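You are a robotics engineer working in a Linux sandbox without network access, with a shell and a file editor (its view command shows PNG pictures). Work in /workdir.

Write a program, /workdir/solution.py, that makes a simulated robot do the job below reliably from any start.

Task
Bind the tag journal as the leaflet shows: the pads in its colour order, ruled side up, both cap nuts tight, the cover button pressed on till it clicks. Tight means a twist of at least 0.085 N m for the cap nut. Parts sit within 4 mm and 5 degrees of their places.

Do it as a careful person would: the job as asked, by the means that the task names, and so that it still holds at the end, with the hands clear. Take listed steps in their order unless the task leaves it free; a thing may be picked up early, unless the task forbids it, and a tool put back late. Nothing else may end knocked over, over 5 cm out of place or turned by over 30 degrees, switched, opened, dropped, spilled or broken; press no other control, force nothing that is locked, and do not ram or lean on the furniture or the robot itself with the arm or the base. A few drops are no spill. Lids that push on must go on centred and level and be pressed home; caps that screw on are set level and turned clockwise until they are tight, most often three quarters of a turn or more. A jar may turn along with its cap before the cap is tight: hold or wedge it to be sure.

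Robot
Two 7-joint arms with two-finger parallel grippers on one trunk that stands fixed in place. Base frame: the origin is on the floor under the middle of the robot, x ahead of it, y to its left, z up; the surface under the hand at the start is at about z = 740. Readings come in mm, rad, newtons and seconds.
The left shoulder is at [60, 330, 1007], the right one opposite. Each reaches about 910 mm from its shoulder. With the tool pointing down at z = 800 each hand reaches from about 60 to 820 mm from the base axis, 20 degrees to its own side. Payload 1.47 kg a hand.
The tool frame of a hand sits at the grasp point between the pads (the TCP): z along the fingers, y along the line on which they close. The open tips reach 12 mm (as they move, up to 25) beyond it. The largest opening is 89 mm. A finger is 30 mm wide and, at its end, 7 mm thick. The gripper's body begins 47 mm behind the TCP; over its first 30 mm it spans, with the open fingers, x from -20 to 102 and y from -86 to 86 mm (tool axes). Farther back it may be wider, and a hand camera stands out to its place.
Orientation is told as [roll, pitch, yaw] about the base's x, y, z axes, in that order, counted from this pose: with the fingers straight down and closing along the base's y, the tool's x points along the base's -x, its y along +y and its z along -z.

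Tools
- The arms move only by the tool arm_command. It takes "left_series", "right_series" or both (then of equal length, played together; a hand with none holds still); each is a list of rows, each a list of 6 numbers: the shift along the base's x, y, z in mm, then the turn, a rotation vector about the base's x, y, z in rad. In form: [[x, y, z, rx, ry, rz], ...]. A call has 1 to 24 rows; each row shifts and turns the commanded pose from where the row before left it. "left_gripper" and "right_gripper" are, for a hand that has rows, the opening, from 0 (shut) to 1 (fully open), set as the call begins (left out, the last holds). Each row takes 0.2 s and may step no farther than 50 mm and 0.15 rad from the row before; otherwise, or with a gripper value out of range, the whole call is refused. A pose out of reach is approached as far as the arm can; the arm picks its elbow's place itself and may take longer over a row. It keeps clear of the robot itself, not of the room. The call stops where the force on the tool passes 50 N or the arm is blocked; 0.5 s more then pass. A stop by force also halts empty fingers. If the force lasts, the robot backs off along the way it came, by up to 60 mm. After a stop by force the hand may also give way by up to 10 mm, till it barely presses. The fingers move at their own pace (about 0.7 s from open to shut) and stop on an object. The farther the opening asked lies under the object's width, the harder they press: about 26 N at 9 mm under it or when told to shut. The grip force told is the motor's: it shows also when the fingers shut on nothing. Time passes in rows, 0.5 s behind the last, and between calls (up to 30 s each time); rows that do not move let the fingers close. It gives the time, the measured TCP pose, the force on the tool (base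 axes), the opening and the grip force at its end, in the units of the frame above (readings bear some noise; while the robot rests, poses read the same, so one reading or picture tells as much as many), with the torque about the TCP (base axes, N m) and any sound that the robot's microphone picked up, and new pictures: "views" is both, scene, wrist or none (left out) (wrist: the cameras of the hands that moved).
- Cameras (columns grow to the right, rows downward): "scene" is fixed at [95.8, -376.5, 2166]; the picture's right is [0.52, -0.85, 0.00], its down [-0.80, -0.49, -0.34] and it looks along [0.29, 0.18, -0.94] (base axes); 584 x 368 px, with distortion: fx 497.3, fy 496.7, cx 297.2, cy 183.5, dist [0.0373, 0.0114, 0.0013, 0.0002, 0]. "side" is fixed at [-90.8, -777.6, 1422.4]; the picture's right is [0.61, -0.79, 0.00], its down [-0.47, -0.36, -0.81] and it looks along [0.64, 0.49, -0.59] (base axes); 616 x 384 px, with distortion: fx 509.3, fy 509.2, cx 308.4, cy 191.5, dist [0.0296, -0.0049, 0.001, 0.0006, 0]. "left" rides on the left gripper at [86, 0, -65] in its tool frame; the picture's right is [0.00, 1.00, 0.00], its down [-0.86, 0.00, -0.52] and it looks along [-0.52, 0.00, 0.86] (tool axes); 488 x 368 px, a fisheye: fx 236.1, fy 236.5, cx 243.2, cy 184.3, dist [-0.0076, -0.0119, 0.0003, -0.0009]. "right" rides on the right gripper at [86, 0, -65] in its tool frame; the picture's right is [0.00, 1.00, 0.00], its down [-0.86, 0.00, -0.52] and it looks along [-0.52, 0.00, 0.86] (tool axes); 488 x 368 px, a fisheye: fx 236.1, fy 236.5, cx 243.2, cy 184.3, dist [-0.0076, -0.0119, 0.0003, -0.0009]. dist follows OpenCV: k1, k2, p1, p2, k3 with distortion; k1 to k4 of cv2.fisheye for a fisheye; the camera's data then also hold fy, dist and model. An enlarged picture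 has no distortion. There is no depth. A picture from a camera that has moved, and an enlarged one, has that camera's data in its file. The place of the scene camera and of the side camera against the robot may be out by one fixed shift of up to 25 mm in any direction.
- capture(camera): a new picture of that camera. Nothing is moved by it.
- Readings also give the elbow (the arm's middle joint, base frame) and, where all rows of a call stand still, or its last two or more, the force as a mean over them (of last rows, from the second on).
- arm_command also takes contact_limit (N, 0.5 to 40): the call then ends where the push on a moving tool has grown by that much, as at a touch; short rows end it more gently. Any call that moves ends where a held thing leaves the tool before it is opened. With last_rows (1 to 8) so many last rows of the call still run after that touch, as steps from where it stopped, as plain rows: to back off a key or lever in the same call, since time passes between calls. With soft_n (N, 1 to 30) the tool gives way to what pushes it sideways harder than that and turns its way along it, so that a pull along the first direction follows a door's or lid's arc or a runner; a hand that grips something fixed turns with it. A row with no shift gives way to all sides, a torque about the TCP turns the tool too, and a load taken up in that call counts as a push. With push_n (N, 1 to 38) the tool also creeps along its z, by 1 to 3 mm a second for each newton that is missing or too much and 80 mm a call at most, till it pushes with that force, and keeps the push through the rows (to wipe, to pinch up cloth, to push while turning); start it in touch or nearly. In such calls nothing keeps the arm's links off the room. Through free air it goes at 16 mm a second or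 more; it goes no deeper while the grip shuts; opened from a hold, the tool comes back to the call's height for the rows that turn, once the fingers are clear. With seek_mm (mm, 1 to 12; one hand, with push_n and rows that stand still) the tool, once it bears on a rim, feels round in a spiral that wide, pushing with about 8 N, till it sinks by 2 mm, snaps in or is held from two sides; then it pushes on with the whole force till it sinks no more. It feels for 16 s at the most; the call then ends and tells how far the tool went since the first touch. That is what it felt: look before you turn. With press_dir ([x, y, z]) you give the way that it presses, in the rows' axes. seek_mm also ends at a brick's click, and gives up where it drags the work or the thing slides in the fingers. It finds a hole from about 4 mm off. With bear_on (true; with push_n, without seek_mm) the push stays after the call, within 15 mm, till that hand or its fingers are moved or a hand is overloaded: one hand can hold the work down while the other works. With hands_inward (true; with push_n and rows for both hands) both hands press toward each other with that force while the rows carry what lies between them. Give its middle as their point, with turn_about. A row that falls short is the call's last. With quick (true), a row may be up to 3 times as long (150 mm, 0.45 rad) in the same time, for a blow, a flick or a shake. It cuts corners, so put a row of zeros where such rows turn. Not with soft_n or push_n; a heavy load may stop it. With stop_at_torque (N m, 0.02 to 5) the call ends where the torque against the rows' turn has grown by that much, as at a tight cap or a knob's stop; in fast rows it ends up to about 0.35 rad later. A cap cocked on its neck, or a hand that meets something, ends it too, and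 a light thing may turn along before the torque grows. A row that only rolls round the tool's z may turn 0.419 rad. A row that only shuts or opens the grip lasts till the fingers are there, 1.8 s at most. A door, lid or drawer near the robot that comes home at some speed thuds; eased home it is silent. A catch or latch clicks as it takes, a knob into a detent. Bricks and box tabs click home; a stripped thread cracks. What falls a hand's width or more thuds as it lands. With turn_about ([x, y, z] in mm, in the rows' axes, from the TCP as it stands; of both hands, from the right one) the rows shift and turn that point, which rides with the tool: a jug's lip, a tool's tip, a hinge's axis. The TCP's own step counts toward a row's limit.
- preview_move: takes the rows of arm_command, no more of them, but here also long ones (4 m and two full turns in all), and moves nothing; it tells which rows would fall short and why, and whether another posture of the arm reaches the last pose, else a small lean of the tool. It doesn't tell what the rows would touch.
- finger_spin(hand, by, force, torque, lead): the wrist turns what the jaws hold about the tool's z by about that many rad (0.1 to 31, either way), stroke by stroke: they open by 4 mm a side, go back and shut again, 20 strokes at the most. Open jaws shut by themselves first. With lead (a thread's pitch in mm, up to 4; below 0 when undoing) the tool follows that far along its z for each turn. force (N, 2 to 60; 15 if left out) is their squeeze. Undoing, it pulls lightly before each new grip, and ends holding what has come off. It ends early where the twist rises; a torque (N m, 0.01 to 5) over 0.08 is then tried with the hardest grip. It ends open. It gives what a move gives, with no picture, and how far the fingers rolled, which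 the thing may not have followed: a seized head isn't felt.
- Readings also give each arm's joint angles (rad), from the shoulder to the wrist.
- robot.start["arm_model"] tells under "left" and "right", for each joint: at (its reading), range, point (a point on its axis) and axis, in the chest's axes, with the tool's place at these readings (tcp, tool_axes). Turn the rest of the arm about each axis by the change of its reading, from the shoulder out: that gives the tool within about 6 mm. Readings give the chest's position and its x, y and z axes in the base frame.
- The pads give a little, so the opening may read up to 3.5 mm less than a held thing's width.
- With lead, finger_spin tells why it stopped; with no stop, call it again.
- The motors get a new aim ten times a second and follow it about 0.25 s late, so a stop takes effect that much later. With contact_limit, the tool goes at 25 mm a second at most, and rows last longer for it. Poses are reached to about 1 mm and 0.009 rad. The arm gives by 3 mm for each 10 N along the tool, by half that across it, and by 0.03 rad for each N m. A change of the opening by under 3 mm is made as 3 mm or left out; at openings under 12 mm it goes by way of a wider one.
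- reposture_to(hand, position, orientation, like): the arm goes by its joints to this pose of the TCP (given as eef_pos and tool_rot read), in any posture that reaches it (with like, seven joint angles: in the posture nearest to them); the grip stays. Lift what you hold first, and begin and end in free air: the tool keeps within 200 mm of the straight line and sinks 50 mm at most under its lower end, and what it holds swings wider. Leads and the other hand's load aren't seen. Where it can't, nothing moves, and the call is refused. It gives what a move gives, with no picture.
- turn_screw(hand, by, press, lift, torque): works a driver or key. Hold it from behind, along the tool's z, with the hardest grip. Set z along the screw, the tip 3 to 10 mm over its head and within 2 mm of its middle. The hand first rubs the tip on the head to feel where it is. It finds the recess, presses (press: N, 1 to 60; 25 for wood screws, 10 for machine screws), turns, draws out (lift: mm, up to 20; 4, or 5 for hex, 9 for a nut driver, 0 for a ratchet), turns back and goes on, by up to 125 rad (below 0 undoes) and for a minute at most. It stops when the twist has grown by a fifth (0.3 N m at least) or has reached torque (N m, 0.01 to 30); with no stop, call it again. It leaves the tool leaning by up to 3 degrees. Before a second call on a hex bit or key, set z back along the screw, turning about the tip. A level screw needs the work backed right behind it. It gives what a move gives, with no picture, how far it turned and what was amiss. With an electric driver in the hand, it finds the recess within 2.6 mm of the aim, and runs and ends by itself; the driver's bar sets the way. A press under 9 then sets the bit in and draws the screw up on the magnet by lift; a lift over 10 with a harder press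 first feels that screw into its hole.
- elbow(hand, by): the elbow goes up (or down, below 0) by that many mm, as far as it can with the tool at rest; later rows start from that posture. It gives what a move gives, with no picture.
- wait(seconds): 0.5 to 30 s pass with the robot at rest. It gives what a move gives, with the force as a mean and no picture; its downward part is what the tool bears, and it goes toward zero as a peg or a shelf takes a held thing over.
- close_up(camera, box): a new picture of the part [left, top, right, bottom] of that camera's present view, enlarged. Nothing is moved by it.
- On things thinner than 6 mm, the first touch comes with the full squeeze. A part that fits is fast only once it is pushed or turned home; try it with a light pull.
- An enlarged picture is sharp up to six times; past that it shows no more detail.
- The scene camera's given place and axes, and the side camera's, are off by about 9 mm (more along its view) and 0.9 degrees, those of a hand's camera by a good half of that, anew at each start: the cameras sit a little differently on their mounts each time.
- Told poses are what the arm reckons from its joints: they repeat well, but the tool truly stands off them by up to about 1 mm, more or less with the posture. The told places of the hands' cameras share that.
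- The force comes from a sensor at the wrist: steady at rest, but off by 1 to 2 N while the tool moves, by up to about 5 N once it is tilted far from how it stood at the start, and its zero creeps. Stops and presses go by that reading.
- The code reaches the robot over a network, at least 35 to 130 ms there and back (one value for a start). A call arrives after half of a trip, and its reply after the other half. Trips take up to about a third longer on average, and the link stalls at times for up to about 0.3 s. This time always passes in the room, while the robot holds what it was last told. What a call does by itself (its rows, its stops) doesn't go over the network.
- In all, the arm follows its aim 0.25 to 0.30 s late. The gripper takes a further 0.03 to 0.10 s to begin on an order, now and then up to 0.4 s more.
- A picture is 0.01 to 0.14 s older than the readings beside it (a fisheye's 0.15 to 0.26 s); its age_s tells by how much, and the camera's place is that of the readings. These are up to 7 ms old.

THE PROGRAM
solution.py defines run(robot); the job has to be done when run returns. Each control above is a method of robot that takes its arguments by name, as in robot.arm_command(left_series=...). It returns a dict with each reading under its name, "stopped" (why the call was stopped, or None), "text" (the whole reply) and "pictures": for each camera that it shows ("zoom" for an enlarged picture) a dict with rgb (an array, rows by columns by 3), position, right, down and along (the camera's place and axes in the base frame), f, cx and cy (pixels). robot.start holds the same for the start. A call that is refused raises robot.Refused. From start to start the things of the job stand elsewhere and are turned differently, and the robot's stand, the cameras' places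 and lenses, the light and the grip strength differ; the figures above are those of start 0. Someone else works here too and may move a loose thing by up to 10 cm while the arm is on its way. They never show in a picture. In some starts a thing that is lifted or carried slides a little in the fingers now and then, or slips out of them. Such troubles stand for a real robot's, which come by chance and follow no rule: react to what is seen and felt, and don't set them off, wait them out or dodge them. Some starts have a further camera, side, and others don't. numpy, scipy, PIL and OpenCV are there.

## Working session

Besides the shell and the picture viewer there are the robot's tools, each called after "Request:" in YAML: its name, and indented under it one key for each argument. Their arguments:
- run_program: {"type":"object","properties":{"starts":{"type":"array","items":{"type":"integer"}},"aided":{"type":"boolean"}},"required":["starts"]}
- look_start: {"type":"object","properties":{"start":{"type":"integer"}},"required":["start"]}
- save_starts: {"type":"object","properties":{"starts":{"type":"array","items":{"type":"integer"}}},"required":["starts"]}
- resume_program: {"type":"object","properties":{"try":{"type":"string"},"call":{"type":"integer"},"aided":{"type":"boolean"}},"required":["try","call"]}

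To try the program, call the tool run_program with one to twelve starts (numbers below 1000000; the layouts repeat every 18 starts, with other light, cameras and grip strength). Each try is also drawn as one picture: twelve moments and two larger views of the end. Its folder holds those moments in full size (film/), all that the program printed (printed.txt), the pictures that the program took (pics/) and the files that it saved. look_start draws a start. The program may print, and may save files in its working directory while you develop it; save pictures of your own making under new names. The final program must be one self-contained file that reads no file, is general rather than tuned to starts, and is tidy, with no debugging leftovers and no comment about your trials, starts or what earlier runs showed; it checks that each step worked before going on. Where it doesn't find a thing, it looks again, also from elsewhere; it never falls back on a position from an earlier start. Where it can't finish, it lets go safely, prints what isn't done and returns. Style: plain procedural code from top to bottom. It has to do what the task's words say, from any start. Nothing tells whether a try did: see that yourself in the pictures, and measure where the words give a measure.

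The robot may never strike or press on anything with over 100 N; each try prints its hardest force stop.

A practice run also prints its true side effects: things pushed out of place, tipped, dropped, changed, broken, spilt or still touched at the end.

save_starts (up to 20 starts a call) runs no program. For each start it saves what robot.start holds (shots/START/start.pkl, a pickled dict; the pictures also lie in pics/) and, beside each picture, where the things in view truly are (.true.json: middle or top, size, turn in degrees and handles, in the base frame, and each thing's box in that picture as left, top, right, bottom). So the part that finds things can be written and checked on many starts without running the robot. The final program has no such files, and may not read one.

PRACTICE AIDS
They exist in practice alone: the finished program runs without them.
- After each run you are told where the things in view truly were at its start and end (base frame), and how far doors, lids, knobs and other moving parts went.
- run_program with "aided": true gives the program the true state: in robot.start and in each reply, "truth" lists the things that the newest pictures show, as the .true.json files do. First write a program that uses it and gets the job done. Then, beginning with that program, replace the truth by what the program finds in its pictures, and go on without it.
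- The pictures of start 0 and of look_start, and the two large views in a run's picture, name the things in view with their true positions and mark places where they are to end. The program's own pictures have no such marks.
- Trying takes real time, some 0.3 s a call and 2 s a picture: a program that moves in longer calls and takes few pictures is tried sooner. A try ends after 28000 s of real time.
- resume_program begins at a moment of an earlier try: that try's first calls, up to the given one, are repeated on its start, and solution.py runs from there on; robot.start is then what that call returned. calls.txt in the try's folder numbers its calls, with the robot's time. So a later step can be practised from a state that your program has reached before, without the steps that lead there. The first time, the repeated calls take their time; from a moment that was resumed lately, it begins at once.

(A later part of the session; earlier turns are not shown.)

```bash
cd /workdir; wc -l dev/sol.py; cat dev/build.sh; sed -n 1,420p dev/sol.py
```

```text
1333 dev/sol.py
#!/bin/bash
cd /workdir
if [ "$1" = dev ]; then cat dev/sol.py dev/log.py $2 > solution.py; else grep -v '# dev$' dev/sol.py > solution.py; fi
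python3 -m py_compile solution.py && wc -l solution.py
"""Binds the tag journal: the pads in the leaflet's order, cover, strip, cap nuts, cover button.

A pose is [x, y, z, heading, tilt, roll] in the base frame. A hand's own frame has x towards its
camera and z up its wrist; a part's has its origin on the top outline and x towards its holes.
"""
import itertools
import re

import cv2
import numpy as np
from scipy.optimize import least_squares
from scipy.signal import fftconvolve
from scipy.spatial.transform import Rotation

TABLE = 740.0
CRADLE_TOP = 751.0
BOARD_TOP = 756.0
POST_TOP = 815.0
TRAVEL = 875.0
OPEN = 88.8
NEAREST = 240.0           # nearer than this, the cameras see the robot's own stand
FARTHEST = 670.0          # farther than this to either side of the journal, the table ends
TIGHT, SNUG = 0.1, 0.15   # the twist that a nut has to reach, and the most that it is given
SHOULDERS = {"left": np.array([60, 330, 1007.0]), "right": np.array([60, -330, 1007.0])}
PARKED = {"left": np.array([380, 540, 1020, 0, 0, 0.0]), "right": np.array([380, -540, 1020, 0, 0, 0.0])}
HAND_BOXES = [((-20, 20), (-75, 75), (47, 65)), ((-32, 32), (-50, 50), (65, 160)), ((60, 104), (-12, 12), (55, 90)),
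              ((-48, -28), (-25, 25), (85, 125)), ((-55, 55), (-55, 55), (160, 300))]
HAND = np.array([p for box in HAND_BOXES for p in itertools.product(*(np.linspace(*side, 5) for side in box))])
BETWEEN_JAWS = np.array([1, 0, 1, 0, 1, 0])   # the parts of a held thing's pose that the jaws leave free
NUDGES = ((0, 0), (0, 0), (0, 1.2), (0, -1.2), (1.2, 0), (-1.2, 0))
UNSEEN = np.array([5000, 0, TABLE, 0, 0, 0])

# Length, width and height of the top outline of each kind of part.
SIZES = {"pad": (147, 56, 6), "cover": (150, 58, 4), "strip": (24, 58, 5), "crosswise strip": (58, 24, 5),
         "button": (22, 22, 8.5), "leaning button": (22, 22, 8.5), "upturned button": (22, 22, 10),
         "nut": (14, 14, 13), "lying nut": (14, 14, 7), "upturned nut": (14, 14, 14)}
# Where the fingertips go: ahead of the part's middle and above its underside.
HOLDS = {"pad": (3.5, 0.3), "cover": (4, 0.3), "strip": (-4, 0.7), "crosswise strip": (0, 0.7),
         "button": (0, 3.2), "leaning button": (0, 0), "upturned button": (0, 2),
         "nut": (0, 4), "lying nut": (10, 1), "upturned nut": (10, 4)}
HOLES = {"pad": 61.5, "cover": 62.0, "strip": 0.0}
RIMS = {"nut": 6.25, "button": 10.85, "post": 2.62, "stud": 1.8}
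RED, BRASS, BLACK = np.array([0.32, -0.45, -0.38]), np.array([0.36, 0.11, -0.65]), np.array([-0.2, -0.25, -0.27])

NOW = {}      # the robot's latest readings
AIM = {}      # the pose last commanded, by hand
LENS = {}     # each hand's camera, in the hand's frame
WHITE = {}    # each camera's colour cast
HELD = {}     # the kind of part that a hand holds, and its pose in the hand's frame
SURVEY = []   # the latest pictures of the whole table
LEADS = {}    # where to look for a part, by name
VISITED = []  # where the present search has looked already
CAPPED = []   # the posts that have their nut
FAILED = []   # poses at which taking or setting down a part did not work
SCENE = {"leaflet": UNSEEN, "journal": UNSEEN, "cradle": UNSEEN, "colours": []}


class Setback(Exception):
    """A step did not work out."""


# Geometry

def wrap(angle):
    return (angle + np.pi) % (2 * np.pi) - np.pi


def axes(pose):
    return Rotation.from_euler("ZYX", [pose[3], -pose[4], pose[5]]).as_matrix()


def place(pose, points):
    return pose[:3] + np.asarray(points, float) @ axes(pose).T


def local(pose, points):
    return (np.asarray(points, float) - pose[:3]) @ axes(pose)


def pose_of(position, matrix, near=0.0):
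    heading, tilt, roll = Rotation.from_matrix(matrix).as_euler("ZYX")
    return np.r_[position, near + wrap(heading - near), -tilt, roll]


def compose(outer, inner):
    return pose_of(place(outer, inner[:3]), axes(outer) @ axes(inner), outer[3] + inner[3])


def inverse(pose):
    return pose_of(-pose[:3] @ axes(pose), axes(pose).T)


def raised(pose, by):
    return pose + [0, 0, by, 0, 0, 0]


def is_near(pose, others, distance):
    return any(np.linalg.norm(pose[:2] - other[:2]) < distance for other in others)


def grid(centre, half, step):
    ticks = np.arange(-half, half + 1e-6, step)
    return np.stack(np.broadcast_arrays(centre[0] + ticks[:, None], centre[1] + ticks[None, :], centre[2]), -1)


def bearing(hand, point):
    return np.arctan2(point[1] - SHOULDERS[hand][1], point[0] - SHOULDERS[hand][0])


def tip(width):
    """How far the fingertips reach beyond the TCP at this opening."""
    return np.sqrt(55 ** 2 - (35.5 - (OPEN - width) / 2) ** 2) - 29.7


def strain(hand, pose):
    """Nought for an easy pose, more where the wrist is straight or the arm cramped, infinite out of reach."""
    fingers = -axes(pose)[:, 2]
    wrist = pose[:3] - 247 * fingers - SHOULDERS[hand]
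    from_other = np.linalg.norm(wrist + [0, 2 * SHOULDERS[hand][1], 0])
    aside = wrist - (wrist @ fingers) * fingers
    wrist -= 76 * aside / np.linalg.norm(aside)
    span, azimuth = np.linalg.norm(wrist), np.arctan2(wrist[1], wrist[0])
    if not 150 < span < 646 or abs(pose[3] - azimuth) > 2.65:
        return np.inf
    slope = np.arcsin(wrist[2] / span) - np.arccos((span ** 2 + 351 ** 2 - 300 ** 2) / (702 * span)) - 0.22
    _, sideways, upward = fingers @ axes([0, 0, 0, azimuth, slope, 0])
    straight = max(0, 0.35 - np.hypot(sideways, min(upward, 0)))
    return 5 * straight + max(0, (span - 630) / 4, (190 - span) / 8, (300 - from_other) / 30)


def leaflet_gap(points):
    """How far points are from the standing leaflet."""
    x, y, z = local(SCENE["leaflet"], points).T
    return np.max([0.5 * z - 0.866 * x, np.abs(y) - 210, z - 265], 0)


def beside_journal(points):
    """How far points are from the journal, seen from above; below nought over it."""
    x, y, _ = local(SCENE["journal"], points).T
    return np.maximum(np.abs(x + 62) - 75, np.abs(y) - 30)


def journal_gap(points):
    """How far points are from the stack and its posts."""
    x, y, z = local(SCENE["journal"], points).T
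    return np.minimum(np.maximum(beside_journal(points), z),
                      np.max([np.abs(x) - 7, np.abs(y) - 25, points[:, 2] - POST_TOP - 6], 0))


def resting(kind, point):
    """The point at about the height that such a part has there: on the journal, its cradle or the table."""
    beside = beside_journal(point[:3])
    if beside < 4:
        return np.r_[point[:2], SCENE["journal"][2] + 8]
    return np.r_[point[:2], TABLE + 16 if kind in HOLES else (CRADLE_TOP if beside < 17 else TABLE) + 8]


def finger_points(width):
    across = [side * (width / 2 + thick) for side in (-1, 1) for thick in (0, 7, 14)]
    return np.array(list(itertools.product((-15, -5, 5, 15), across, (-tip(width), 0, 20, 40))))


def risk(hand, pose, width):
    """What speaks against a pose: strain on the arm, nearness to leaflet and journal, earlier failures."""
    points = place(pose, np.vstack([HAND, finger_points(width)]))
    cradle_gap = np.maximum(beside_journal(points) - 17, 3 * (points[:, 2] - CRADLE_TOP))
    gap = min(leaflet_gap(points).min() - 8, journal_gap(points).min() + 2, cradle_gap.min() + 6)
    failures = sum(np.linalg.norm(pose[:3] - old[:3]) < 8 and np.cos(2 * (pose[3] - old[3])) > 0.7 for old in FAILED)
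    return strain(hand, pose) + max(0, 15 - gap) / 8 + 3 * failures if gap > 0 else np.inf


# Moving

def told(hand):
    """The hand's pose by the latest readings."""
    position = np.array(NOW[hand + "_eef_pos"], float)
    matrix = Rotation.from_euler("xyz", NOW[hand + "_tool_rot"]).as_matrix() * [-1, -1, 1]
    return pose_of(position, matrix, AIM[hand][3] if hand in AIM else 0)


def note(hand, reply):
    """Keep the readings of a call that leaves the hand where it sees fit."""
    NOW.update(reply)
    AIM[hand] = told(hand)
    return reply


def steps(start, end, length):
    change = end - start
    count = max(np.linalg.norm(change[:3]) / length, np.abs(change[3:]).sum() / 0.14)
    return np.linspace(start, end, int(np.ceil(count - 1e-6)) + 1)


def go(robot, hand, *goals, width=None, still=1, touch=None):
    """Move through the poses; with touch, only till the push has grown by that many newtons."""
    rows = []
    for goal in goals:
        poses = steps(AIM[hand], goal, 3.5 if touch else 40)
        rows += [np.r_[b[:3] - a[:3], Rotation.from_matrix(axes(b) @ axes(a).T).as_rotvec()].tolist()
                 for a, b in zip(poses, poses[1:])]
        AIM[hand] = goal
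    rows += [[0.0] * 6] * still
    options = {"contact_limit": touch} if touch else {}
    if width is not None:
        options[hand + "_gripper"] = min(1.0, float(width) / OPEN)
    for first in range(0, len(rows), 24):
        NOW.update(robot.arm_command(**{hand + "_series": rows[first:first + 24]}, **options))
        log("  go", hand, told(hand), np.array(NOW[hand + "_joint angles"]), NOW[hand + "_width"], NOW[hand + "_wrist_force"], NOW["stopped"] and NOW["stopped"][:110], [l for l in NOW["text"].split("\n") if "heard" in l or "reach" in l])  # dev
        if NOW["stopped"] or "out of reach" in NOW["text"]:
            note(hand, NOW)
            if touch and "as much as was asked" in NOW["text"]:
                return
            raise Setback((NOW["stopped"] or "a pose is out of reach").split(";")[0])
    AIM[hand] = (AIM[hand] + told(hand)) / 2


def lifted(hand, pose):
    """The pose raised clear of the things on the table; a held part stays low, so that it cannot fall far."""
    if hand not in HELD:
        return raised(pose, max(0, TRAVEL - pose[2]))
    kind, held = HELD[hand]
    length, width, height = SIZES[kind]
    underside = place(held, rectangle(length, width, 6)[:, :3] - [0, 0, height])
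    points = place(pose, np.vstack([HAND, finger_points(width), underside]))
    floor = np.clip(POST_TOP + 45 - 2 * beside_journal(points), TABLE + 38, POST_TOP + 15)
    return raised(pose, max(0, (floor - points[:, 2]).max()))


def drawn_back(pose):
    """The pose, if need be taken back towards the robot till the hand can pass the leaflet."""
    beyond = local(SCENE["leaflet"], pose[:3])[0] + 60
    return pose - max(0, beyond) * np.r_[axes(SCENE["leaflet"])[:, 0], 0, 0, 0]


def park(robot, hand):
    """Take the hand out of the way and give the arm its usual posture back."""
    if np.linalg.norm(AIM[hand][:3] - PARKED[hand][:3]) > 5:
        high = raised(AIM[hand], max(0, TRAVEL + 60 - AIM[hand][2]))
        try:
            go(robot, hand, lifted(hand, AIM[hand]), drawn_back(high))
        except Setback:
            if NOW["stopped"]:
                raise
        reply = robot.reposture_to(hand=hand, position=PARKED[hand][:3].tolist(), orientation=[0, 0, np.pi],
                                   like=[-0.5, -0.3, 0, 2.3, 0, 1.2, -0.5])
        AIM[hand] = PARKED[hand]
        note(hand, reply)
        log("  park", hand, told(hand), np.array(NOW[hand + "_joint angles"]), NOW["stopped"])  # dev


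def travel(robot, hand, goal, width=None, still=4):
    """Go to a pose over the tops of things, with the other hand out of the way."""
    park(robot, "left" if hand == "right" else "right")
    start = AIM[hand]
    near = np.linalg.norm(goal[:2] - start[:2]) < 30 and abs(goal[3] - start[3]) < 0.2
    corners = [start, goal] if near else [start, drawn_back(start), drawn_back(goal), goal]
    way = [lifted(hand, pose) for a, b in zip(corners, corners[1:]) for pose in steps(a, b, 30)]
    go(robot, hand, *way, goal, width=width, still=still)


def viewpoint(hand, eye, heading, tilt):
    """The hand's pose that has its camera at the given point."""
    pose = np.r_[0, 0, 0, heading, tilt, 0]
    pose[:3] = eye - place(pose, LENS[hand]["position"])
    return pose


def go_above(robot, hand, point, height, heading):
    """Bring the camera over a point, or as nearly as the arm and the leaflet allow."""
    options = []
    for tilt, back, turn in itertools.product((0.25, 0.45, 0.65, 0.85), (0, 40, 80), (0, -0.7, 0.7, -1.4, 1.4)):
        azimuth = bearing(hand, point)
        eye = point + [-back * np.cos(azimuth), -back * np.sin(azimuth), height]
        pose = viewpoint(hand, eye, heading + turn, tilt)
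        cost = risk(hand, pose, OPEN) + strain(hand, lifted(hand, pose)) + tilt + back / 30 + abs(turn) / 2
        options.append((cost, pose))
    cost, pose = min(options, key=lambda option: option[0])
    if cost < np.inf:
        travel(robot, hand, pose, OPEN)
    return cost < np.inf


# Pictures

def project(pic, points):
    x, y, z = np.moveaxis((points - pic["position"]) @ pic["axes"], -1, 0)
    if pic.get("model") == "fisheye":
        radius = np.hypot(x, y) + 1e-9
        angle = np.arctan2(radius, z)
        scale = angle * np.polyval([*pic["dist"][::-1], 1], angle ** 2) / radius
    else:
        scale = 1 / np.maximum(z, 1e-3)
    return np.stack([pic["cx"] + pic["f"] * x * scale, pic["cy"] + pic.get("fy", pic["f"]) * y * scale], -1)


def sample(pic, points):
    uv = project(pic, points).astype(np.float32)
    return cv2.remap(pic["rgb"], uv[..., 0], uv[..., 1], cv2.INTER_LINEAR, borderMode=cv2.BORDER_REPLICATE)


def in_view(pic, points):
    """Which points the picture shows, leaving out where a whole one has the gripper in it."""
    u, v = np.moveaxis(project(pic, points), -1, 0)
    rows, columns = pic["rgb"].shape[:2]
    seen = (u > 2) & (v > 2) & (u < columns - 3) & (v < rows - 3)
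    if pic.get("model") == "fisheye":
        u, v = u - pic["cx"], v - pic["cy"]
        seen &= (np.hypot(u, v) < 0.95 * pic["f"]) & ((v < 36) | (np.abs(u) < 75) & (v < 110))
    return seen


def remounted(pic, error):
    """The picture with its camera shifted and turned by the error of its mount."""
    return dict(pic, position=pic["position"] + pic["axes"] @ error[:3],
                axes=pic["axes"] @ Rotation.from_rotvec(error[3:]).as_matrix())


def prepared(raw):
    left, _, right = np.linalg.svd(np.stack([raw["right"], raw["down"], raw["along"]], 1))
    return dict(raw, axes=left @ right, cx=raw["cx"] - 0.5, cy=raw["cy"] - 0.5, rgb=raw["rgb"].astype(np.float32))


def picture(robot, hand, point=None, half=0):
    """A picture of the hand's camera, or a close-up of what lies within half of a point."""
    if point is None:
        raw = robot.capture(camera=hand)["pictures"][hand]
    else:
        lens, point = LENS[hand], local(told(hand), point)
        rows, columns = lens["rgb"].shape[:2]
        size = int(np.clip(lens["f"] * half / np.linalg.norm(point - lens["position"]), 25, rows / 2))
        u, v = np.clip(project(lens, point), size, [columns - size, rows - size]).astype(int).tolist()
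        raw = robot.close_up(camera=hand, box=[u - size, v - size, u + size, v + size])["pictures"]["zoom"]
    pic = remounted(prepared(raw), LENS[hand]["error"])
    if hand not in WHITE:
        points = grid([*pic["position"][:2], TABLE], 300, 4)
        grey = np.median(sample(pic, points)[in_view(pic, points)], 0)
        WHITE[hand] = grey / grey.mean()
    return dict(pic, rgb=pic["rgb"] / WHITE[hand], hand=hand)


def tones(pic, points):
    """Colours of the picture at a grid of points: nought on the bare table, brightness counting little."""
    level = np.log(sample(pic, points) + 2)
    light = level.mean(-1, keepdims=True)
    grey = np.exp(-((level - light) ** 2).sum(-1) / 0.01) * in_view(pic, points) + 1e-9
    level -= np.median(light[grey >= np.percentile(grey, 90) / 2])
    return level - 0.75 * level.mean(-1, keepdims=True)


def rings(pic, points, radius):
    """How well a circle of this radius round each point of a grid lies on edges."""
    image = cv2.GaussianBlur(np.sqrt(sample(pic, points) + 4), (0, 0), 1.0)
    gx, gy = np.gradient(image, axis=(0, 1))
    strength = (gx ** 2 + gy ** 2).sum(-1)
    field = ((gx + 1j * gy) ** 2).sum(-1) / (strength + 8 * np.median(strength) + 1e-9)
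    radius /= np.linalg.norm(points[0, 1] - points[0, 0])
    ticks = np.arange(-int(radius + 4), int(radius + 4) + 1)
    offset = ticks[:, None] + 1j * ticks[None, :]
    kernel = np.exp(-0.8 * (np.abs(offset) - radius) ** 2)
    return fftconvolve(field, kernel / kernel.sum() * np.exp(-2j * np.angle(offset)), "same").real


def candidates(pic, kind, colour, centre, half):
    """Scores and rough poses of what looks like such a part, on the level plane through centre."""
    length, width, _ = SIZES[kind]
    step = min(length, width) / 14
    points = grid(centre, half, step)
    tone = tones(pic, points)
    headings = np.radians(np.arange(-90, 90, 3)) if kind in HOLES else [0]
    if kind == "button":
        plain = cv2.blur(np.linalg.norm(tone - tone.mean(-1, keepdims=True).clip(0), axis=-1), (9, 9)) < 0.2
        scores = [rings(pic, points, width / 2) * plain * in_view(pic, points)]
    else:
        leeway, unlike = {"nut": 0.35, "strip": 0.12}.get(kind, 0.17), tone - colour
        if kind == "strip":
            unlike -= unlike.mean(-1, keepdims=True).clip(None, 0.08)
        alike = np.exp(-(np.linalg.norm(unlike, axis=-1) / leeway) ** 4) * in_view(pic, points)
        offsets = grid([0, 0, 0], step * (int(np.hypot(length, width) / 2 / step) + 5), step)
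        scores = []
        for heading in headings:
            x, y, _ = np.moveaxis(np.abs(local(np.r_[0, 0, 0, heading, 0, 0], offsets)), -1, 0)
            if kind == "nut":
                out, margin, weight = (np.hypot(x, y) - width / 2) / step, 4, 2
            else:
                out, margin, weight = np.maximum(x - length / 2, y - width / 2) / step, 2, 1
            inside, band = np.clip(0.5 - out, 0, 1), np.clip(1.5 - np.abs(out - margin), 0, 1)
            scores.append(fftconvolve(alike, inside / inside.sum() - weight * band / band.sum(), "same"))
    best, which = np.max(scores, 0), np.argmax(scores, 0)
    peaks = (best == cv2.dilate(best, np.ones((15, 15)))) & (best > 0.3)
    return [(score, np.r_[point, headings[k], 0, 0])
            for score, point, k in zip(best[peaks], points[peaks], which[peaks])]


def circle(x, y, radius, count):
    angle = np.linspace(0, 2 * np.pi, count, endpoint=False)
    normal = np.stack([np.cos(angle), np.sin(angle), 0 * angle], 1)
    return np.c_[[x, y, 0] + radius * normal, normal]


def rectangle(length, width, gap=2):
    xs = np.arange(gap - length / 2, length / 2 - gap / 2, gap)
    ys = np.arange(gap - width / 2, width / 2 - gap / 2, gap)
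    return np.array([[x, side * width / 2, 0, 0, side, 0] for side in (-1, 1) for x in xs]
                    + [[side * length / 2, y, 0, side, 0, 0] for side in (-1, 1) for y in ys], float)


def outline(kind):
    """Points on the edges of a part seen from above, each with the direction that leads off the part."""
    if kind in RIMS:
        return circle(0, 0, RIMS[kind], 60)
    holes = [circle(HOLES[kind], y, 3.25, 24) * [1, 1, 1, -1, -1, -1] for y in (-18, 18)]
    return np.vstack([rectangle(*SIZES[kind][:2]), *holes])


def trace(pic, line, pose, depth, slack):
    """Sight lines to the strongest edge near each point of an outline, and how exact each is.

    For a plate, which has walls of some depth, edges count most where its own colour ends.
    """
    eye = local(pose, pic["position"]) - line[:, :3]
```

```bash
cd /workdir; sed -n 420,880p dev/sol.py
```

```text
    eye = local(pose, pic["position"]) - line[:, :3]
    pixel = np.linalg.norm(eye, axis=1).mean() / pic["f"]
    wall = np.maximum((eye * line[:, 3:]).sum(1), 0) / eye[:, 2] * depth
    offsets, step = np.linspace(-slack - 3 * pixel, slack + 3 * pixel, 61, retstep=True)
    points = place(pose, line[:, None, :3] + line[:, None, 3:] * offsets[:, None])
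    profile = cv2.GaussianBlur(np.sqrt(sample(pic, points) + 4), (0, 0), sigmaX=0.8 * pixel / step, sigmaY=0.8)
    inner, outer = (profile[:, np.clip(np.arange(61) + round(side * 3 * pixel / step), 0, 60)] for side in (-1, 1))
    strength = np.linalg.norm(np.gradient(profile, axis=1), axis=2)
    if depth:
        tint = np.log(inner / np.median(profile[:, 0], 0))
        strength *= 0.1 + np.exp(-((tint - 0.75 * tint.mean(-1, keepdims=True)) ** 2).sum(-1) / 0.012)
    strongest = np.arange(len(line)), strength.argmax(1)
    seen = in_view(pic, points[strongest]) & (strongest[1] % 60 > 0)
    if depth:
        seen &= np.linalg.norm(outer - inner, axis=2)[strongest] > 0.3
    doubt = np.where(seen, np.hypot(0.5 * pixel + 0.05, 0.4 * wall), np.inf)
    return (points[strongest] - pic["position"]) @ pic["axes"], doubt


def fit(pics, line, pose, spread, slack, depth=0, mount_spread=(0,) * 6):
    """Lay an outline on the edges in the pictures. Gives its pose, the share that agrees and the camera's error."""
    spread = np.r_[spread, 0.1, mount_spread]
    free = spread > 0
    first = np.r_[pose, np.zeros(7)]
    state = first.copy()

    def misfit(change, soft):
        state[free] = first[free] + change * spread[free]
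        gaps = []
        for pic, (sight, doubt) in zip(pics, traces):
            pic = remounted(pic, state[7:])
            eye, sight = local(state, pic["position"]), sight @ pic["axes"].T @ axes(state)
            hit = eye - sight * eye[2] / sight[:, 2:]
            gaps.append((((hit - line[:, :3]) * line[:, 3:]).sum(1) - state[6]) / doubt)
        gaps = np.concatenate(gaps)
        return np.r_[np.sign(gaps) * soft * np.sqrt(np.log1p((gaps / soft) ** 2)), 2 * change]

    change = np.zeros(free.sum())
    for reach, soft in ((slack, 4), (slack / 2, 2), (slack / 5, 1), (slack / 8, 1)):
        traces = [trace(remounted(pic, state[7:]), line, state, depth, reach) for pic in pics]
        change = least_squares(misfit, change, args=[soft]).x
    traced = np.isfinite(np.concatenate([doubt for _, doubt in traces]))
    agree = traced & (np.abs(misfit(change, 100)[:len(traced)]) < 1.5)
    keep("fit", pics[0], line=line, more=pics[1:2], pose=pose, end=state[:6].copy(), agree=agree, spread=spread, slack=slack, depth=depth)  # dev
    return state[:6], agree.mean(), state[7:]


def clutter(centre, half, step):
    """A grid of points on the table, and which of them the survey does not show to be bare."""
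    points = grid([*centre[:2], TABLE], half, step)
    bare = [(np.linalg.norm(tones(pic, points), axis=-1) < 0.2) & in_view(pic, points) for pic in SURVEY]
    return points, ~np.any(bare, 0)


def relief(pic, kind, part):
    """A grid of points round a part, each as high as what it shows: a plate on its rest, woodwork or the table."""
    points, underside = grid(part, 160, 1), part[2] - SIZES[kind][2]
    tone = cv2.blur(tones(pic, points), (3, 3))
    plate = np.any([np.linalg.norm(tone - colour, axis=-1) < 0.22 for colour in [RED, *SCENE["colours"]]], 0)
    bare = (np.ptp(tone, axis=-1) < 0.15) & in_view(pic, points)
    borne = underside > TABLE + 3.5 and np.abs(part[4:]).max() < 0.08
    points[..., 2] = np.where(bare, 0, np.where(plate, TABLE + 21, underside - 3 if borne else TABLE + 14))
    return points


def blocked(ground, pose, width):
    """The share of the fingertips that would come down on something."""
    across = [side * (width / 2 + thick) for side in (-1, 1) for thick in (0, 3, 6, 9, 13)]
    along = [(x, 0) for x in np.linspace(-16, 16, 9)] + [(-16, 6), (-16, 12), (-16, 20)]
    tips = place(pose, [[x, y, z - tip(width)] for x, z in along for y in across])
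    rows, columns = np.round(tips[:, :2] - ground[0, 0, :2]).astype(int).clip(0, len(ground) - 1).T
    return (ground[rows, columns, 2] > tips[:, 2]).mean()


# The table, the leaflet and the journal

def survey(robot, lanes):
    """Take pictures of the table from above, along lanes at these values of y."""
    pics = []
    for y, (x, tilt) in itertools.product(lanes, ((430, 0.25), (600, 0.35), (720, 0.55))):
        hand = "left" if y > 0 else "right"
        view = viewpoint(hand, [x, y, 1100], 0, tilt)
        if strain(hand, view) < np.inf:
            travel(robot, hand, view, OPEN)
            pics.append(picture(robot, hand))
            keep("survey", pics[-1])  # dev
    SURVEY[:] = pics


def find_leaflet():
    """Pose of the middle of the leaflet's lower edge, where the table turns white."""
    best, pose = 0.12, None
    for pic, heading in itertools.product(SURVEY, np.radians(np.arange(-30, 31, 1.5))):
        if pic["position"][0] < 660:
            continue
        points = place(np.r_[850, -150, TABLE, heading, 0, 0], grid([0, 0, 0], 500, 2.5)[140:-140])
        light = np.log(sample(pic, points).mean(-1) + 2)
        rise = np.clip(np.roll(light, -1, 0) - np.roll(light, 2, 0), -0.25, 0.25) * in_view(pic, points)
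        score = cv2.filter2D(rise[2:-1], -1, np.r_[-np.ones(12), np.ones(169), -np.ones(12)][None]) / 169
        if score.max() > best:
            best = score.max()
            pose = np.r_[points[2:-1][np.unravel_index(score.argmax(), score.shape)], heading, 0, 0]
    log("leaflet", pose, best)  # dev
    if pose is None:
        raise Setback("the leaflet is not found")
    return pose


def read_leaflet(robot):
    """The pads that the leaflet's panels 2 to 8 put on, as (name, kind, colour)."""
    leaflet = SCENE["leaflet"]
    eye = place(leaflet, [min(-90, 730 - leaflet[0]), 0, 440])
    travel(robot, "right", viewpoint("right", eye, leaflet[3], 0.75))
    pic, face = picture(robot, "right"), leaflet + [0, 0, 0, 0, np.radians(60), 0]
    keep("read", pic, face=face)  # dev
    swatch = np.array([[0.7 * (a + b), 0.7 * (b - a), 0] for a in range(-14, 15, 2) for b in (-3, -1, 1, 3)])
    middles = np.array([[[232 - 88 * (k // 5), 165 - 81 * (k % 5), 0]] for k in range(1, 8)])
    best = -np.inf
    for shift in grid([0, 0, 0], 24, 2).reshape(-1, 3):
        level = np.log(sample(pic, place(face, middles + shift + swatch)) + 2)
        tint = level - level.mean(-1, keepdims=True)
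        usual = np.median(tint, 1, keepdims=True)
        score = (np.linalg.norm(usual, axis=-1) - np.linalg.norm(tint - usual, axis=-1)).mean()
        if score > best:
            paper = np.log(sample(pic, place(face, middles + shift + 0.4 * swatch + [16, 20, 0])) + 2)
            best, ink = score, np.median(level, 1) - np.median(paper, 1)
    colours = ink - 0.75 * ink.mean(1, keepdims=True) + 0.15
    log("read", best, colours.ravel())  # dev
    if min(np.linalg.norm(a - b) for a, b in itertools.combinations(colours, 2)) < 0.15:
        raise Setback("the leaflet's colours cannot be told apart")
    SCENE["colours"] = colours
    return [(f"pad {k + 1}", "pad", colour) for k, colour in enumerate(colours)]


def spot(pic, kind, colour, centre, half):
    """Candidates on table, cradle and journal, without the leaflet's drawings and the nuts that are on."""
    found = []
    for level in {resting(kind, place(SCENE["journal"], [0, y, 0]))[2] for y in (0, 40, 100)}:
        for score, pose in candidates(pic, kind, colour, [*centre[:2], level], half):
            sight = np.linspace(pose[:3], pic["position"], 60)
            borne = level in [resting(kind, point)[2] for point in grid(pose, 12, 12).reshape(-1, 3)]
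            hidden = journal_gap(sight)[sight[:, 2] < SCENE["journal"][2]].min(initial=9) < 3 and kind not in HOLES
            capped = any(np.linalg.norm(sight - post, axis=1).min() < 11 for post in CAPPED)
            on_table = pose[0] > NEAREST and abs(pose[1] - SCENE["journal"][1]) < FARTHEST
            if on_table and borne and not hidden and not capped and leaflet_gap(sight).min() > 5:
                found.append((score, pose))
    return found


def ranked(found, kind):
    """Candidates, the likeliest first and one to a place."""
    kept = []
    for score, pose in sorted(found, key=lambda option: -option[0]):
        if not is_near(pose, [other for _, other in kept], 0.5 * SIZES[kind][1] + 15):
            kept.append((score, pose))
    return kept


def sightings(kind, colour):
    """Where the survey shows something like this part."""
    return ranked([found for pic in SURVEY for found in spot(pic, kind, colour, pic["position"], 260)], kind)[:7]


def facing(pic, kind, pose):
    """The pose of a plate with x towards the end that has the holes."""
    marks = []
    for end in (HOLES[kind], -HOLES[kind]):
        right, between, left = (np.log(sample(pic, place(pose, grid([end, y, 0], 3, 1))) + 2) for y in (-18, 0, 18))
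        marks.append(min(np.abs(side - np.median(between, (0, 1))).mean() for side in (left, right)))
    log("facing", np.array(marks))  # dev
    return pose if marks[0] >= marks[1] else compose(pose, np.r_[0, 0, 0, np.pi, 0, 0])


def calibrate(robot, hand, pads):
    """Find how the hand's camera sits on its mount, from several views of one pad on its rest."""
    handy = SHOULDERS[hand][:2] * 0.6 + [480, 0]
    seen = [(colour, pose) for _, kind, colour in pads for _, pose in sightings(kind, colour)[:1]]
    for colour, pose in sorted(seen, key=lambda pad: np.linalg.norm(pad[1][:2] - handy))[:3]:
        pics, pose = [], np.r_[pose[:2], TABLE + 20, pose[3:]]
        for x, y, z, turn, tilt in ((0, 0, 190, 0, 0.25), (0, -60, 200, 1.57, 0.55), (0, 0, 190, 1.57, 0.2),
                                    (0, 0, 280, 0, 0.3), (70, 0, 200, 0, 0), (0, 0, 190, -1.57, 0.2),
                                    (0, 60, 200, -1.57, 0.55)):
            view = viewpoint(hand, place(pose, [x, y, z]), pose[3] + turn, tilt)
            if risk(hand, view, OPEN) < 1:
                travel(robot, hand, view)
                pics.append(picture(robot, hand, pose[:3], 100))
        found = candidates(pics[0], "pad", colour, pose[:3], 130) if len(pics) > 4 else []
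        if found:
            pose = max(found, key=lambda option: option[0])[1]
            rough, _, _ = fit(pics[:1], rectangle(*SIZES["pad"][:2]), pose, [10, 10, 10, 0.1, 0.02, 0.02], 10, 6)
            pose[3] = facing(pics[0], "pad", rough)[3]
            pose, agree, error = fit(pics, outline("pad"), pose, [10, 10, 0.3, 0.05, 0.01, 0.01], 18, 6,
                                     [5, 5, 5, 0.01, 0.01, 0.01])
            log("calibrate", hand, len(pics), pose, agree, error * [1, 1, 1, 1000, 1000, 1000])  # dev
            if agree > 0.8:
                LENS[hand] = dict(remounted(LENS[hand], error), error=error)
                SURVEY[:] = [remounted(pic, error) if pic["hand"] == hand else pic for pic in SURVEY]
                return
    raise Setback(f"the {hand} camera could not be checked against a pad")


def find_pin(robot, kind, point, half):
    """Where a post or the cover's stud stands, seen from straight above."""
    for height in (66, 50, 80, 66):
        travel(robot, "right", viewpoint("right", np.r_[point[:2], TRAVEL + height], 0, 0))
        pic, points = picture(robot, "right", point, half + 6), grid(point, half + 4, 0.2)
        score = rings(pic, points, RIMS[kind])[20:-20, 20:-20]
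        rough = points[20:-20, 20:-20][np.unravel_index(score.argmax(), score.shape)]
        pose, agree, _ = fit([pic], outline(kind), np.r_[rough, 0, 0, 0], [1, 1, 0, 0, 0, 0], 1.2)
        log("pin", kind, pose[:3], score.max(), agree)  # dev
        if score.max() > 0.5 and agree > 0.7:
            if np.linalg.norm(pose[:2] - point[:2]) < 3:
                return pose[:3]
            point = pose[:3]
        else:
            half = min(half + 4, 14)
    raise Setback(f"the {kind} is not seen")


def find_post(robot, y, half=5):
    return find_pin(robot, "post", np.r_[place(SCENE["journal"], [0, y, 0])[:2], POST_TOP - 2], half)


def find_posts(robot, half=5):
    """Measure the journal's pose: between its two posts, on top of what is bound so far."""
    journal = SCENE["journal"]
    right, left = find_post(robot, -18, half), find_post(robot, 18, half)
    if abs(np.linalg.norm(left - right) - 36) > 1:
        raise Setback("the posts are not seen clearly")
    journal[:2] = (right + left)[:2] / 2
    journal[3] = np.arctan2(right[0] - left[0], left[1] - right[1])
    log("journal", journal, np.linalg.norm(left - right))  # dev


def warmth(pose):
    """How warm in colour the survey shows the surroundings of a board."""
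    pic = min(SURVEY, key=lambda pic: np.linalg.norm(pic["position"][:2] - pose[:2]))
    offsets = grid([0, 0, 0], 100, 4)
    beside = (np.abs(np.abs(offsets[..., 1]) - 38) < 4) & (np.abs(offsets[..., 0]) < 75)
    return np.median(tones(pic, place(pose, offsets))[beside] @ [1, 0, -1])


def find_journal(robot):
    """The back board is the red board that has the cradle's wood and brass all round it."""
    SCENE["journal"] = UNSEEN
    boards = [pose for _, pose in sightings("cover", RED)]
    if not boards:
        raise Setback("the back board is not found")
    board = max(boards, key=warmth)
    SCENE["journal"] = np.r_[place(board, [HOLES["cover"], 0, 0])[:2], BOARD_TOP, board[3], 0, 0]
    find_posts(robot, 12)
    SCENE["cradle"] = SCENE["journal"].copy()


def get_ready(robot):
    """Look round, read the leaflet, check the cameras and find the journal. Gives the pads in order."""
    survey(robot, (150, -550, -200))
    SCENE["leaflet"] = find_leaflet()
    pads = read_leaflet(robot)
    for hand in ("left", "right"):
        if not LENS[hand]["error"].any():
            calibrate(robot, hand, pads)
    SCENE["leaflet"] = find_leaflet()
    find_journal(robot)
    return pads


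# Finding a part

def brass_patch(pic, rough):
    """The middle of a patch of brass as wide as a nut, or None; a grid of points there and which show brass."""
    points = grid(rough, 18, 0.2)
    level = cv2.GaussianBlur(np.log(sample(pic, points) + 2), (0, 0), 1)
    brass = cv2.morphologyEx((level[..., 1] - level[..., 2] > 0.5).astype(np.uint8), cv2.MORPH_CLOSE, np.ones((5, 5)))
    cv2.drawContours(brass, cv2.findContours(brass, cv2.RETR_EXTERNAL, cv2.CHAIN_APPROX_SIMPLE)[0], -1, 1, -1)
    inside = cv2.distanceTransform(np.pad(brass, 1), cv2.DIST_L2, 5)[1:-1, 1:-1] * 0.2
    log("blob", inside.max())  # dev
    middle = points[inside > inside.max() - 0.5].mean(0) if 5.8 < inside.max() < 10 else None
    return middle, points, brass > 0


def nut_stance(pics, rough):
    """Whether a nut stands, lies (its knurls show, x towards the cap) or is upturned, and its rough pose."""
    middle, points, brass = brass_patch(pics[0], rough)
    if middle is None:
        return None, None
    pose, distance = np.r_[middle, 0, 0, 0], np.linalg.norm(points - middle, axis=-1)
    light = cv2.GaussianBlur(np.log(sample(pics[0], points)[..., 1] + 2), (0, 0), 1)
    gx, gy = np.gradient(light - cv2.GaussianBlur(light, (0, 0), 5), 0.2)
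    stripes = ((gx + 1j * gy) ** 2)[distance < 4.5].mean()
    hollow = light[(distance > 3.5) & (distance < 5.5)].mean() - light[distance < 2].mean()
    kind = "lying nut" if abs(stripes) > 0.013 else "upturned nut" if hollow > 0.22 else "nut"
    if kind == "lying nut":
        pose[3] = np.angle(-stripes) / 2
        x, y, _ = np.moveaxis(local(pose, points), -1, 0)
        brass &= distance < 10
        x -= np.percentile(x[brass], [1, 99]).mean()
        ahead, behind = (brass[(np.abs(x - end) < 0.6) & (np.abs(y) > 4)].sum() for end in (5.2, -5.2))
        log("ends", ahead, behind)  # dev
        pose[3] += np.pi * (ahead > behind)
    other = brass_patch(pics[1], middle)[0] if len(pics) > 1 else None
    if other is not None:
        base = (pics[1]["position"] - pics[0]["position"])[:2]
        parallax = (middle - other)[:2] @ base / (base @ base)
        pose[:3] += (pics[0]["position"] - middle) * parallax / (1 + parallax)
    pose[2] = max(pose[2], TABLE + 7) + SIZES[kind][2] - 7
    log("stance", kind, abs(stripes), hollow, pose)  # dev
    return kind, pose


def is_ruled(pic, pose):
    """Whether fine lines run across the face of a pad."""
    face = np.log(sample(pic, place(pose, grid([0, 0, 0], 20, 0.25))).mean(-1) + 2)
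    fine = (face - cv2.GaussianBlur(face, (0, 0), 4))[8:-8, 8:-8]
    return fine.mean(1).std() > 1.6 * fine.mean(0).std()


def shows_socket(pic, pose):
    """Whether a sharp edge runs round the middle of the button's face."""
    points = grid(pose, 8, 0.2)
    light = cv2.GaussianBlur(np.log(sample(pic, points).mean(-1) + 2), (0, 0), 1.5)
    slope, radius = np.hypot(*np.gradient(light)), np.linalg.norm(points - pose[:3], axis=-1)
    return slope[np.abs(radius - 3.5) < 0.6].mean() > 6 * slope[np.abs(radius - 6) < 1].mean()


def measure(pics, kind, rough):
    """The kind and the pose of the part in close-ups from above, or None if they do not show one."""
    if kind == "nut":
        keep("stance", pics[0], more=pics[1:], rough=rough)  # dev
        kind, rough = nut_stance(pics, rough)
        if kind != "nut":
            return kind and (kind, rough)
    if kind in HOLES:
        length, width, depth = SIZES[kind]
        line, spread, slack = rectangle(length, width), [5, 5, 10, 0.1, 0.1, 0.1], length / 30 + 3
    else:
        line, spread, slack, depth = outline(kind), [5, 5, 10, 0, 0, 0], 2, 0
    fits = []
    leaning = [(10, 0.4, 0), (10, -0.4, 0), (15, 0.7, 0), (0, 0, 0.4), (0, 0, -0.4)] * (kind in HOLES)
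    for rise, tilt, roll in [(0, 0, 0), (8, 0, 0), (-8, 0, 0), (16, 0, 0), *leaning]:
        pose, agree, _ = fit(pics[:1], line, rough + [0, 0, rise, 0, tilt, roll], spread, slack, depth)
        if len(pics) > 1:
            pose, both, _ = fit(pics, line, pose, spread, slack, depth)
            agree = (agree + both) / 2
        fits.append((pose, agree))
        if agree > 0.85:
            break
    pose, agree = max(fits, key=lambda result: result[1])
    log("measure", kind, pose, np.array([f[1] for f in fits]))  # dev
    if kind == "pad" and agree > 0.6 and not is_ruled(pics[0], pose):
        raise Setback("its ruled side is not up")
    if kind == "strip" and abs(pose[4]) < 0.2:
        pose[4] = 0
    if kind == "button" and agree > 0.55 and shows_socket(pics[0], pose):
        kind = "upturned button"
    pose[2] = max(pose[2], TABLE + SIZES[kind][2])
    if kind in HOLES:
        return (kind, facing(pics[0], kind, pose)) if agree > 0.6 else None
    if kind == "button" and 0.55 < agree < 0.85 and clutter(pose, 20, 2)[1].mean() > 0.1:
        return "leaning button", np.r_[pose[:2], rough[2] + 4, 0, 0, 0]
    return (kind, pose) if agree > (0.6 if kind == "nut" else 0.55) else None


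def tip_over(robot, kind, rough, pic):
    """Brush across what may be a part standing on edge, just above the height of the things that lie flat."""
    gx, gy = np.gradient(cv2.GaussianBlur(np.log(sample(pic, grid(rough, 12, 0.5)).mean(-1) + 2), (0, 0), 1))
    across, ground, options = np.angle(((gx + 1j * gy) ** 2).sum()) / 2, relief(pic, kind, rough), []
    for hand, side, turn in itertools.product(SHOULDERS, (-1, 1), (-np.pi / 2, np.pi / 2)):
        twist = wrap(across + turn - bearing(hand, rough))
        along = side * np.r_[np.cos(across), np.sin(across), 0, 0, 0, 0]
        start = np.r_[rough[:2], TABLE + 16 + tip(0), bearing(hand, rough) + twist, 0, 0] - 28 * along
        cost = (risk(hand, start, 0) + risk(hand, start + 40 * along, 0) + 0.1 * abs(twist) + (hand == "left")
                + 3 * blocked(ground, raised(start + 45 * along, -15), 0))
        options.append((cost, hand, start, along))
    cost, hand, start, along = min(options, key=lambda option: option[0])
    log("tip over", cost, hand, start, along[:2])  # dev
    if cost < np.inf:
        FAILED.append(start)
        travel(robot, hand, raised(start, 40), 0, still=1)
        go(robot, hand, start, touch=4)
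        go(robot, hand, AIM[hand] + 40 * along, touch=4)
        go(robot, hand, raised(AIM[hand], 40))


def inspect(robot, part, guess, thorough):
    """Look closely where a part is thought to be; if thorough, tip over what resembles it but does not lie flat.

    Gives its kind, its pose and a picture, or else None; and the places round about that look like it.
    """
    _, kind, colour = part
    large = kind in ("pad", "cover")
    point = resting(kind, guess)
    left, right = (np.linalg.norm(point[:2] - shoulder[:2]) for shoulder in SHOULDERS.values())
    hand = "right" if right < max(left, 700) else "left"
    heading = bearing(hand, point)
    if large:
        heading += wrap(2 * (guess[3] - heading)) / 2
    if not go_above(robot, hand, point, 195 if large else 165, heading):
        return None, []
    pic = picture(robot, hand)
    keep("wide", pic, part=part, point=point)  # dev
    found = ranked([(score - np.linalg.norm(pose[:2] - point[:2]) / 400, pose)
                    for score, pose in spot(pic, kind, colour, point, 200 if large else 140)], kind)
    log("inspect", part[0], point, [np.r_[f[:4], c] for c, f in found[:3]])  # dev
    rough = next((pose for _, pose in found if is_near(pose, [point], 12)), None)
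    if rough is None:
        return None, found
    pics = [picture(robot, hand, rough[:3], 88 if large else 42)]
    aside = place(np.r_[rough[:3], heading, 0, 0], [-15, 50, 0])
    if kind in ("strip", "nut") and go_above(robot, hand, aside, 165, heading):
        pics.append(picture(robot, hand, rough[:3], 42))
    result = measure(pics, kind, rough)
    if thorough and not result and kind in ("strip", "button"):
        tip_over(robot, kind, rough, pic)
    return result and (*result, pic), found


def locate(robot, part):
    """Follow the leads to a part, then what the survey shows, then a new survey; the likeliest place first."""
    name, kind, colour = part
    places = [(2, pose) for pose in LEADS[name]]
    for source, looks in (("leads", 4), ("survey", 7), ("new survey", 16)):
        if source == "new survey":
            survey(robot, SCENE["journal"][1] + np.array([600, 310, -570, -290, 0]))
            places, VISITED[:] = [], []
        if source != "leads":
            places += sightings(kind, colour)
        for _ in range(looks):
            places = [(score, pose) for score, pose in places if not is_near(pose, VISITED, 10)]
            if not places:
                break
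            VISITED.append(max(places, key=lambda option: option[0])[1])
            result, others = inspect(robot, part, VISITED[-1], source == "new survey")
            if result:
                LEADS[name], VISITED[:] = [result[1]], []
                return result
            places += others
    raise Setback("it is not found")


# Handling a part

def grasps(kind, pose, ground):
    """Ways to take a part, as (cost, hand, hand's pose, part's kind and pose, whether it can go straight on)."""
    if kind == "strip":
        yield from grasps("crosswise strip", compose(pose, np.r_[0, 0, 0, np.pi / 2, 0, 0]), ground)
    length, width, height = SIZES[kind]
    usual, above = HOLDS[kind]
    if kind in HOLES and (pose[2] > TABLE + 23 or abs(pose[5]) > 0.15):
        above = 1.8
    rolled = 10 * (abs(pose[5]) > 0.32 and pose[2] < TABLE + 30)
    turns = np.radians(np.arange(-180, 180, 15 if length == width else 180))
    shifts = [(tilt, usual) for tilt in (0, 0.3, 0.45, 0.6, 0.75, 0.9, 1.05)]
    shifts += [(0, side * ahead) for side in (-1, 1) for ahead in ((24, 60, 71) if length > 100 else (6, 12))]
    for hand, turn, (tilt, ahead) in itertools.product(SHOULDERS, turns, shifts):
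        turned = compose(pose, np.r_[0, 0, 0, turn, 0, 0])
        askew = bool(turn) and kind in (*HOLES, "lying nut")
        corner = min(15, 2 / np.tan(tilt)) if tilt else 15 - ahead
        fingertip = compose(turned, np.r_[-corner, 0, above - height, 0, tilt, 0])
        grasp = compose(fingertip, np.r_[15, 0, tip(width), 0, 0, 0])
        twist = wrap(grasp[3] - bearing(hand, grasp))
```

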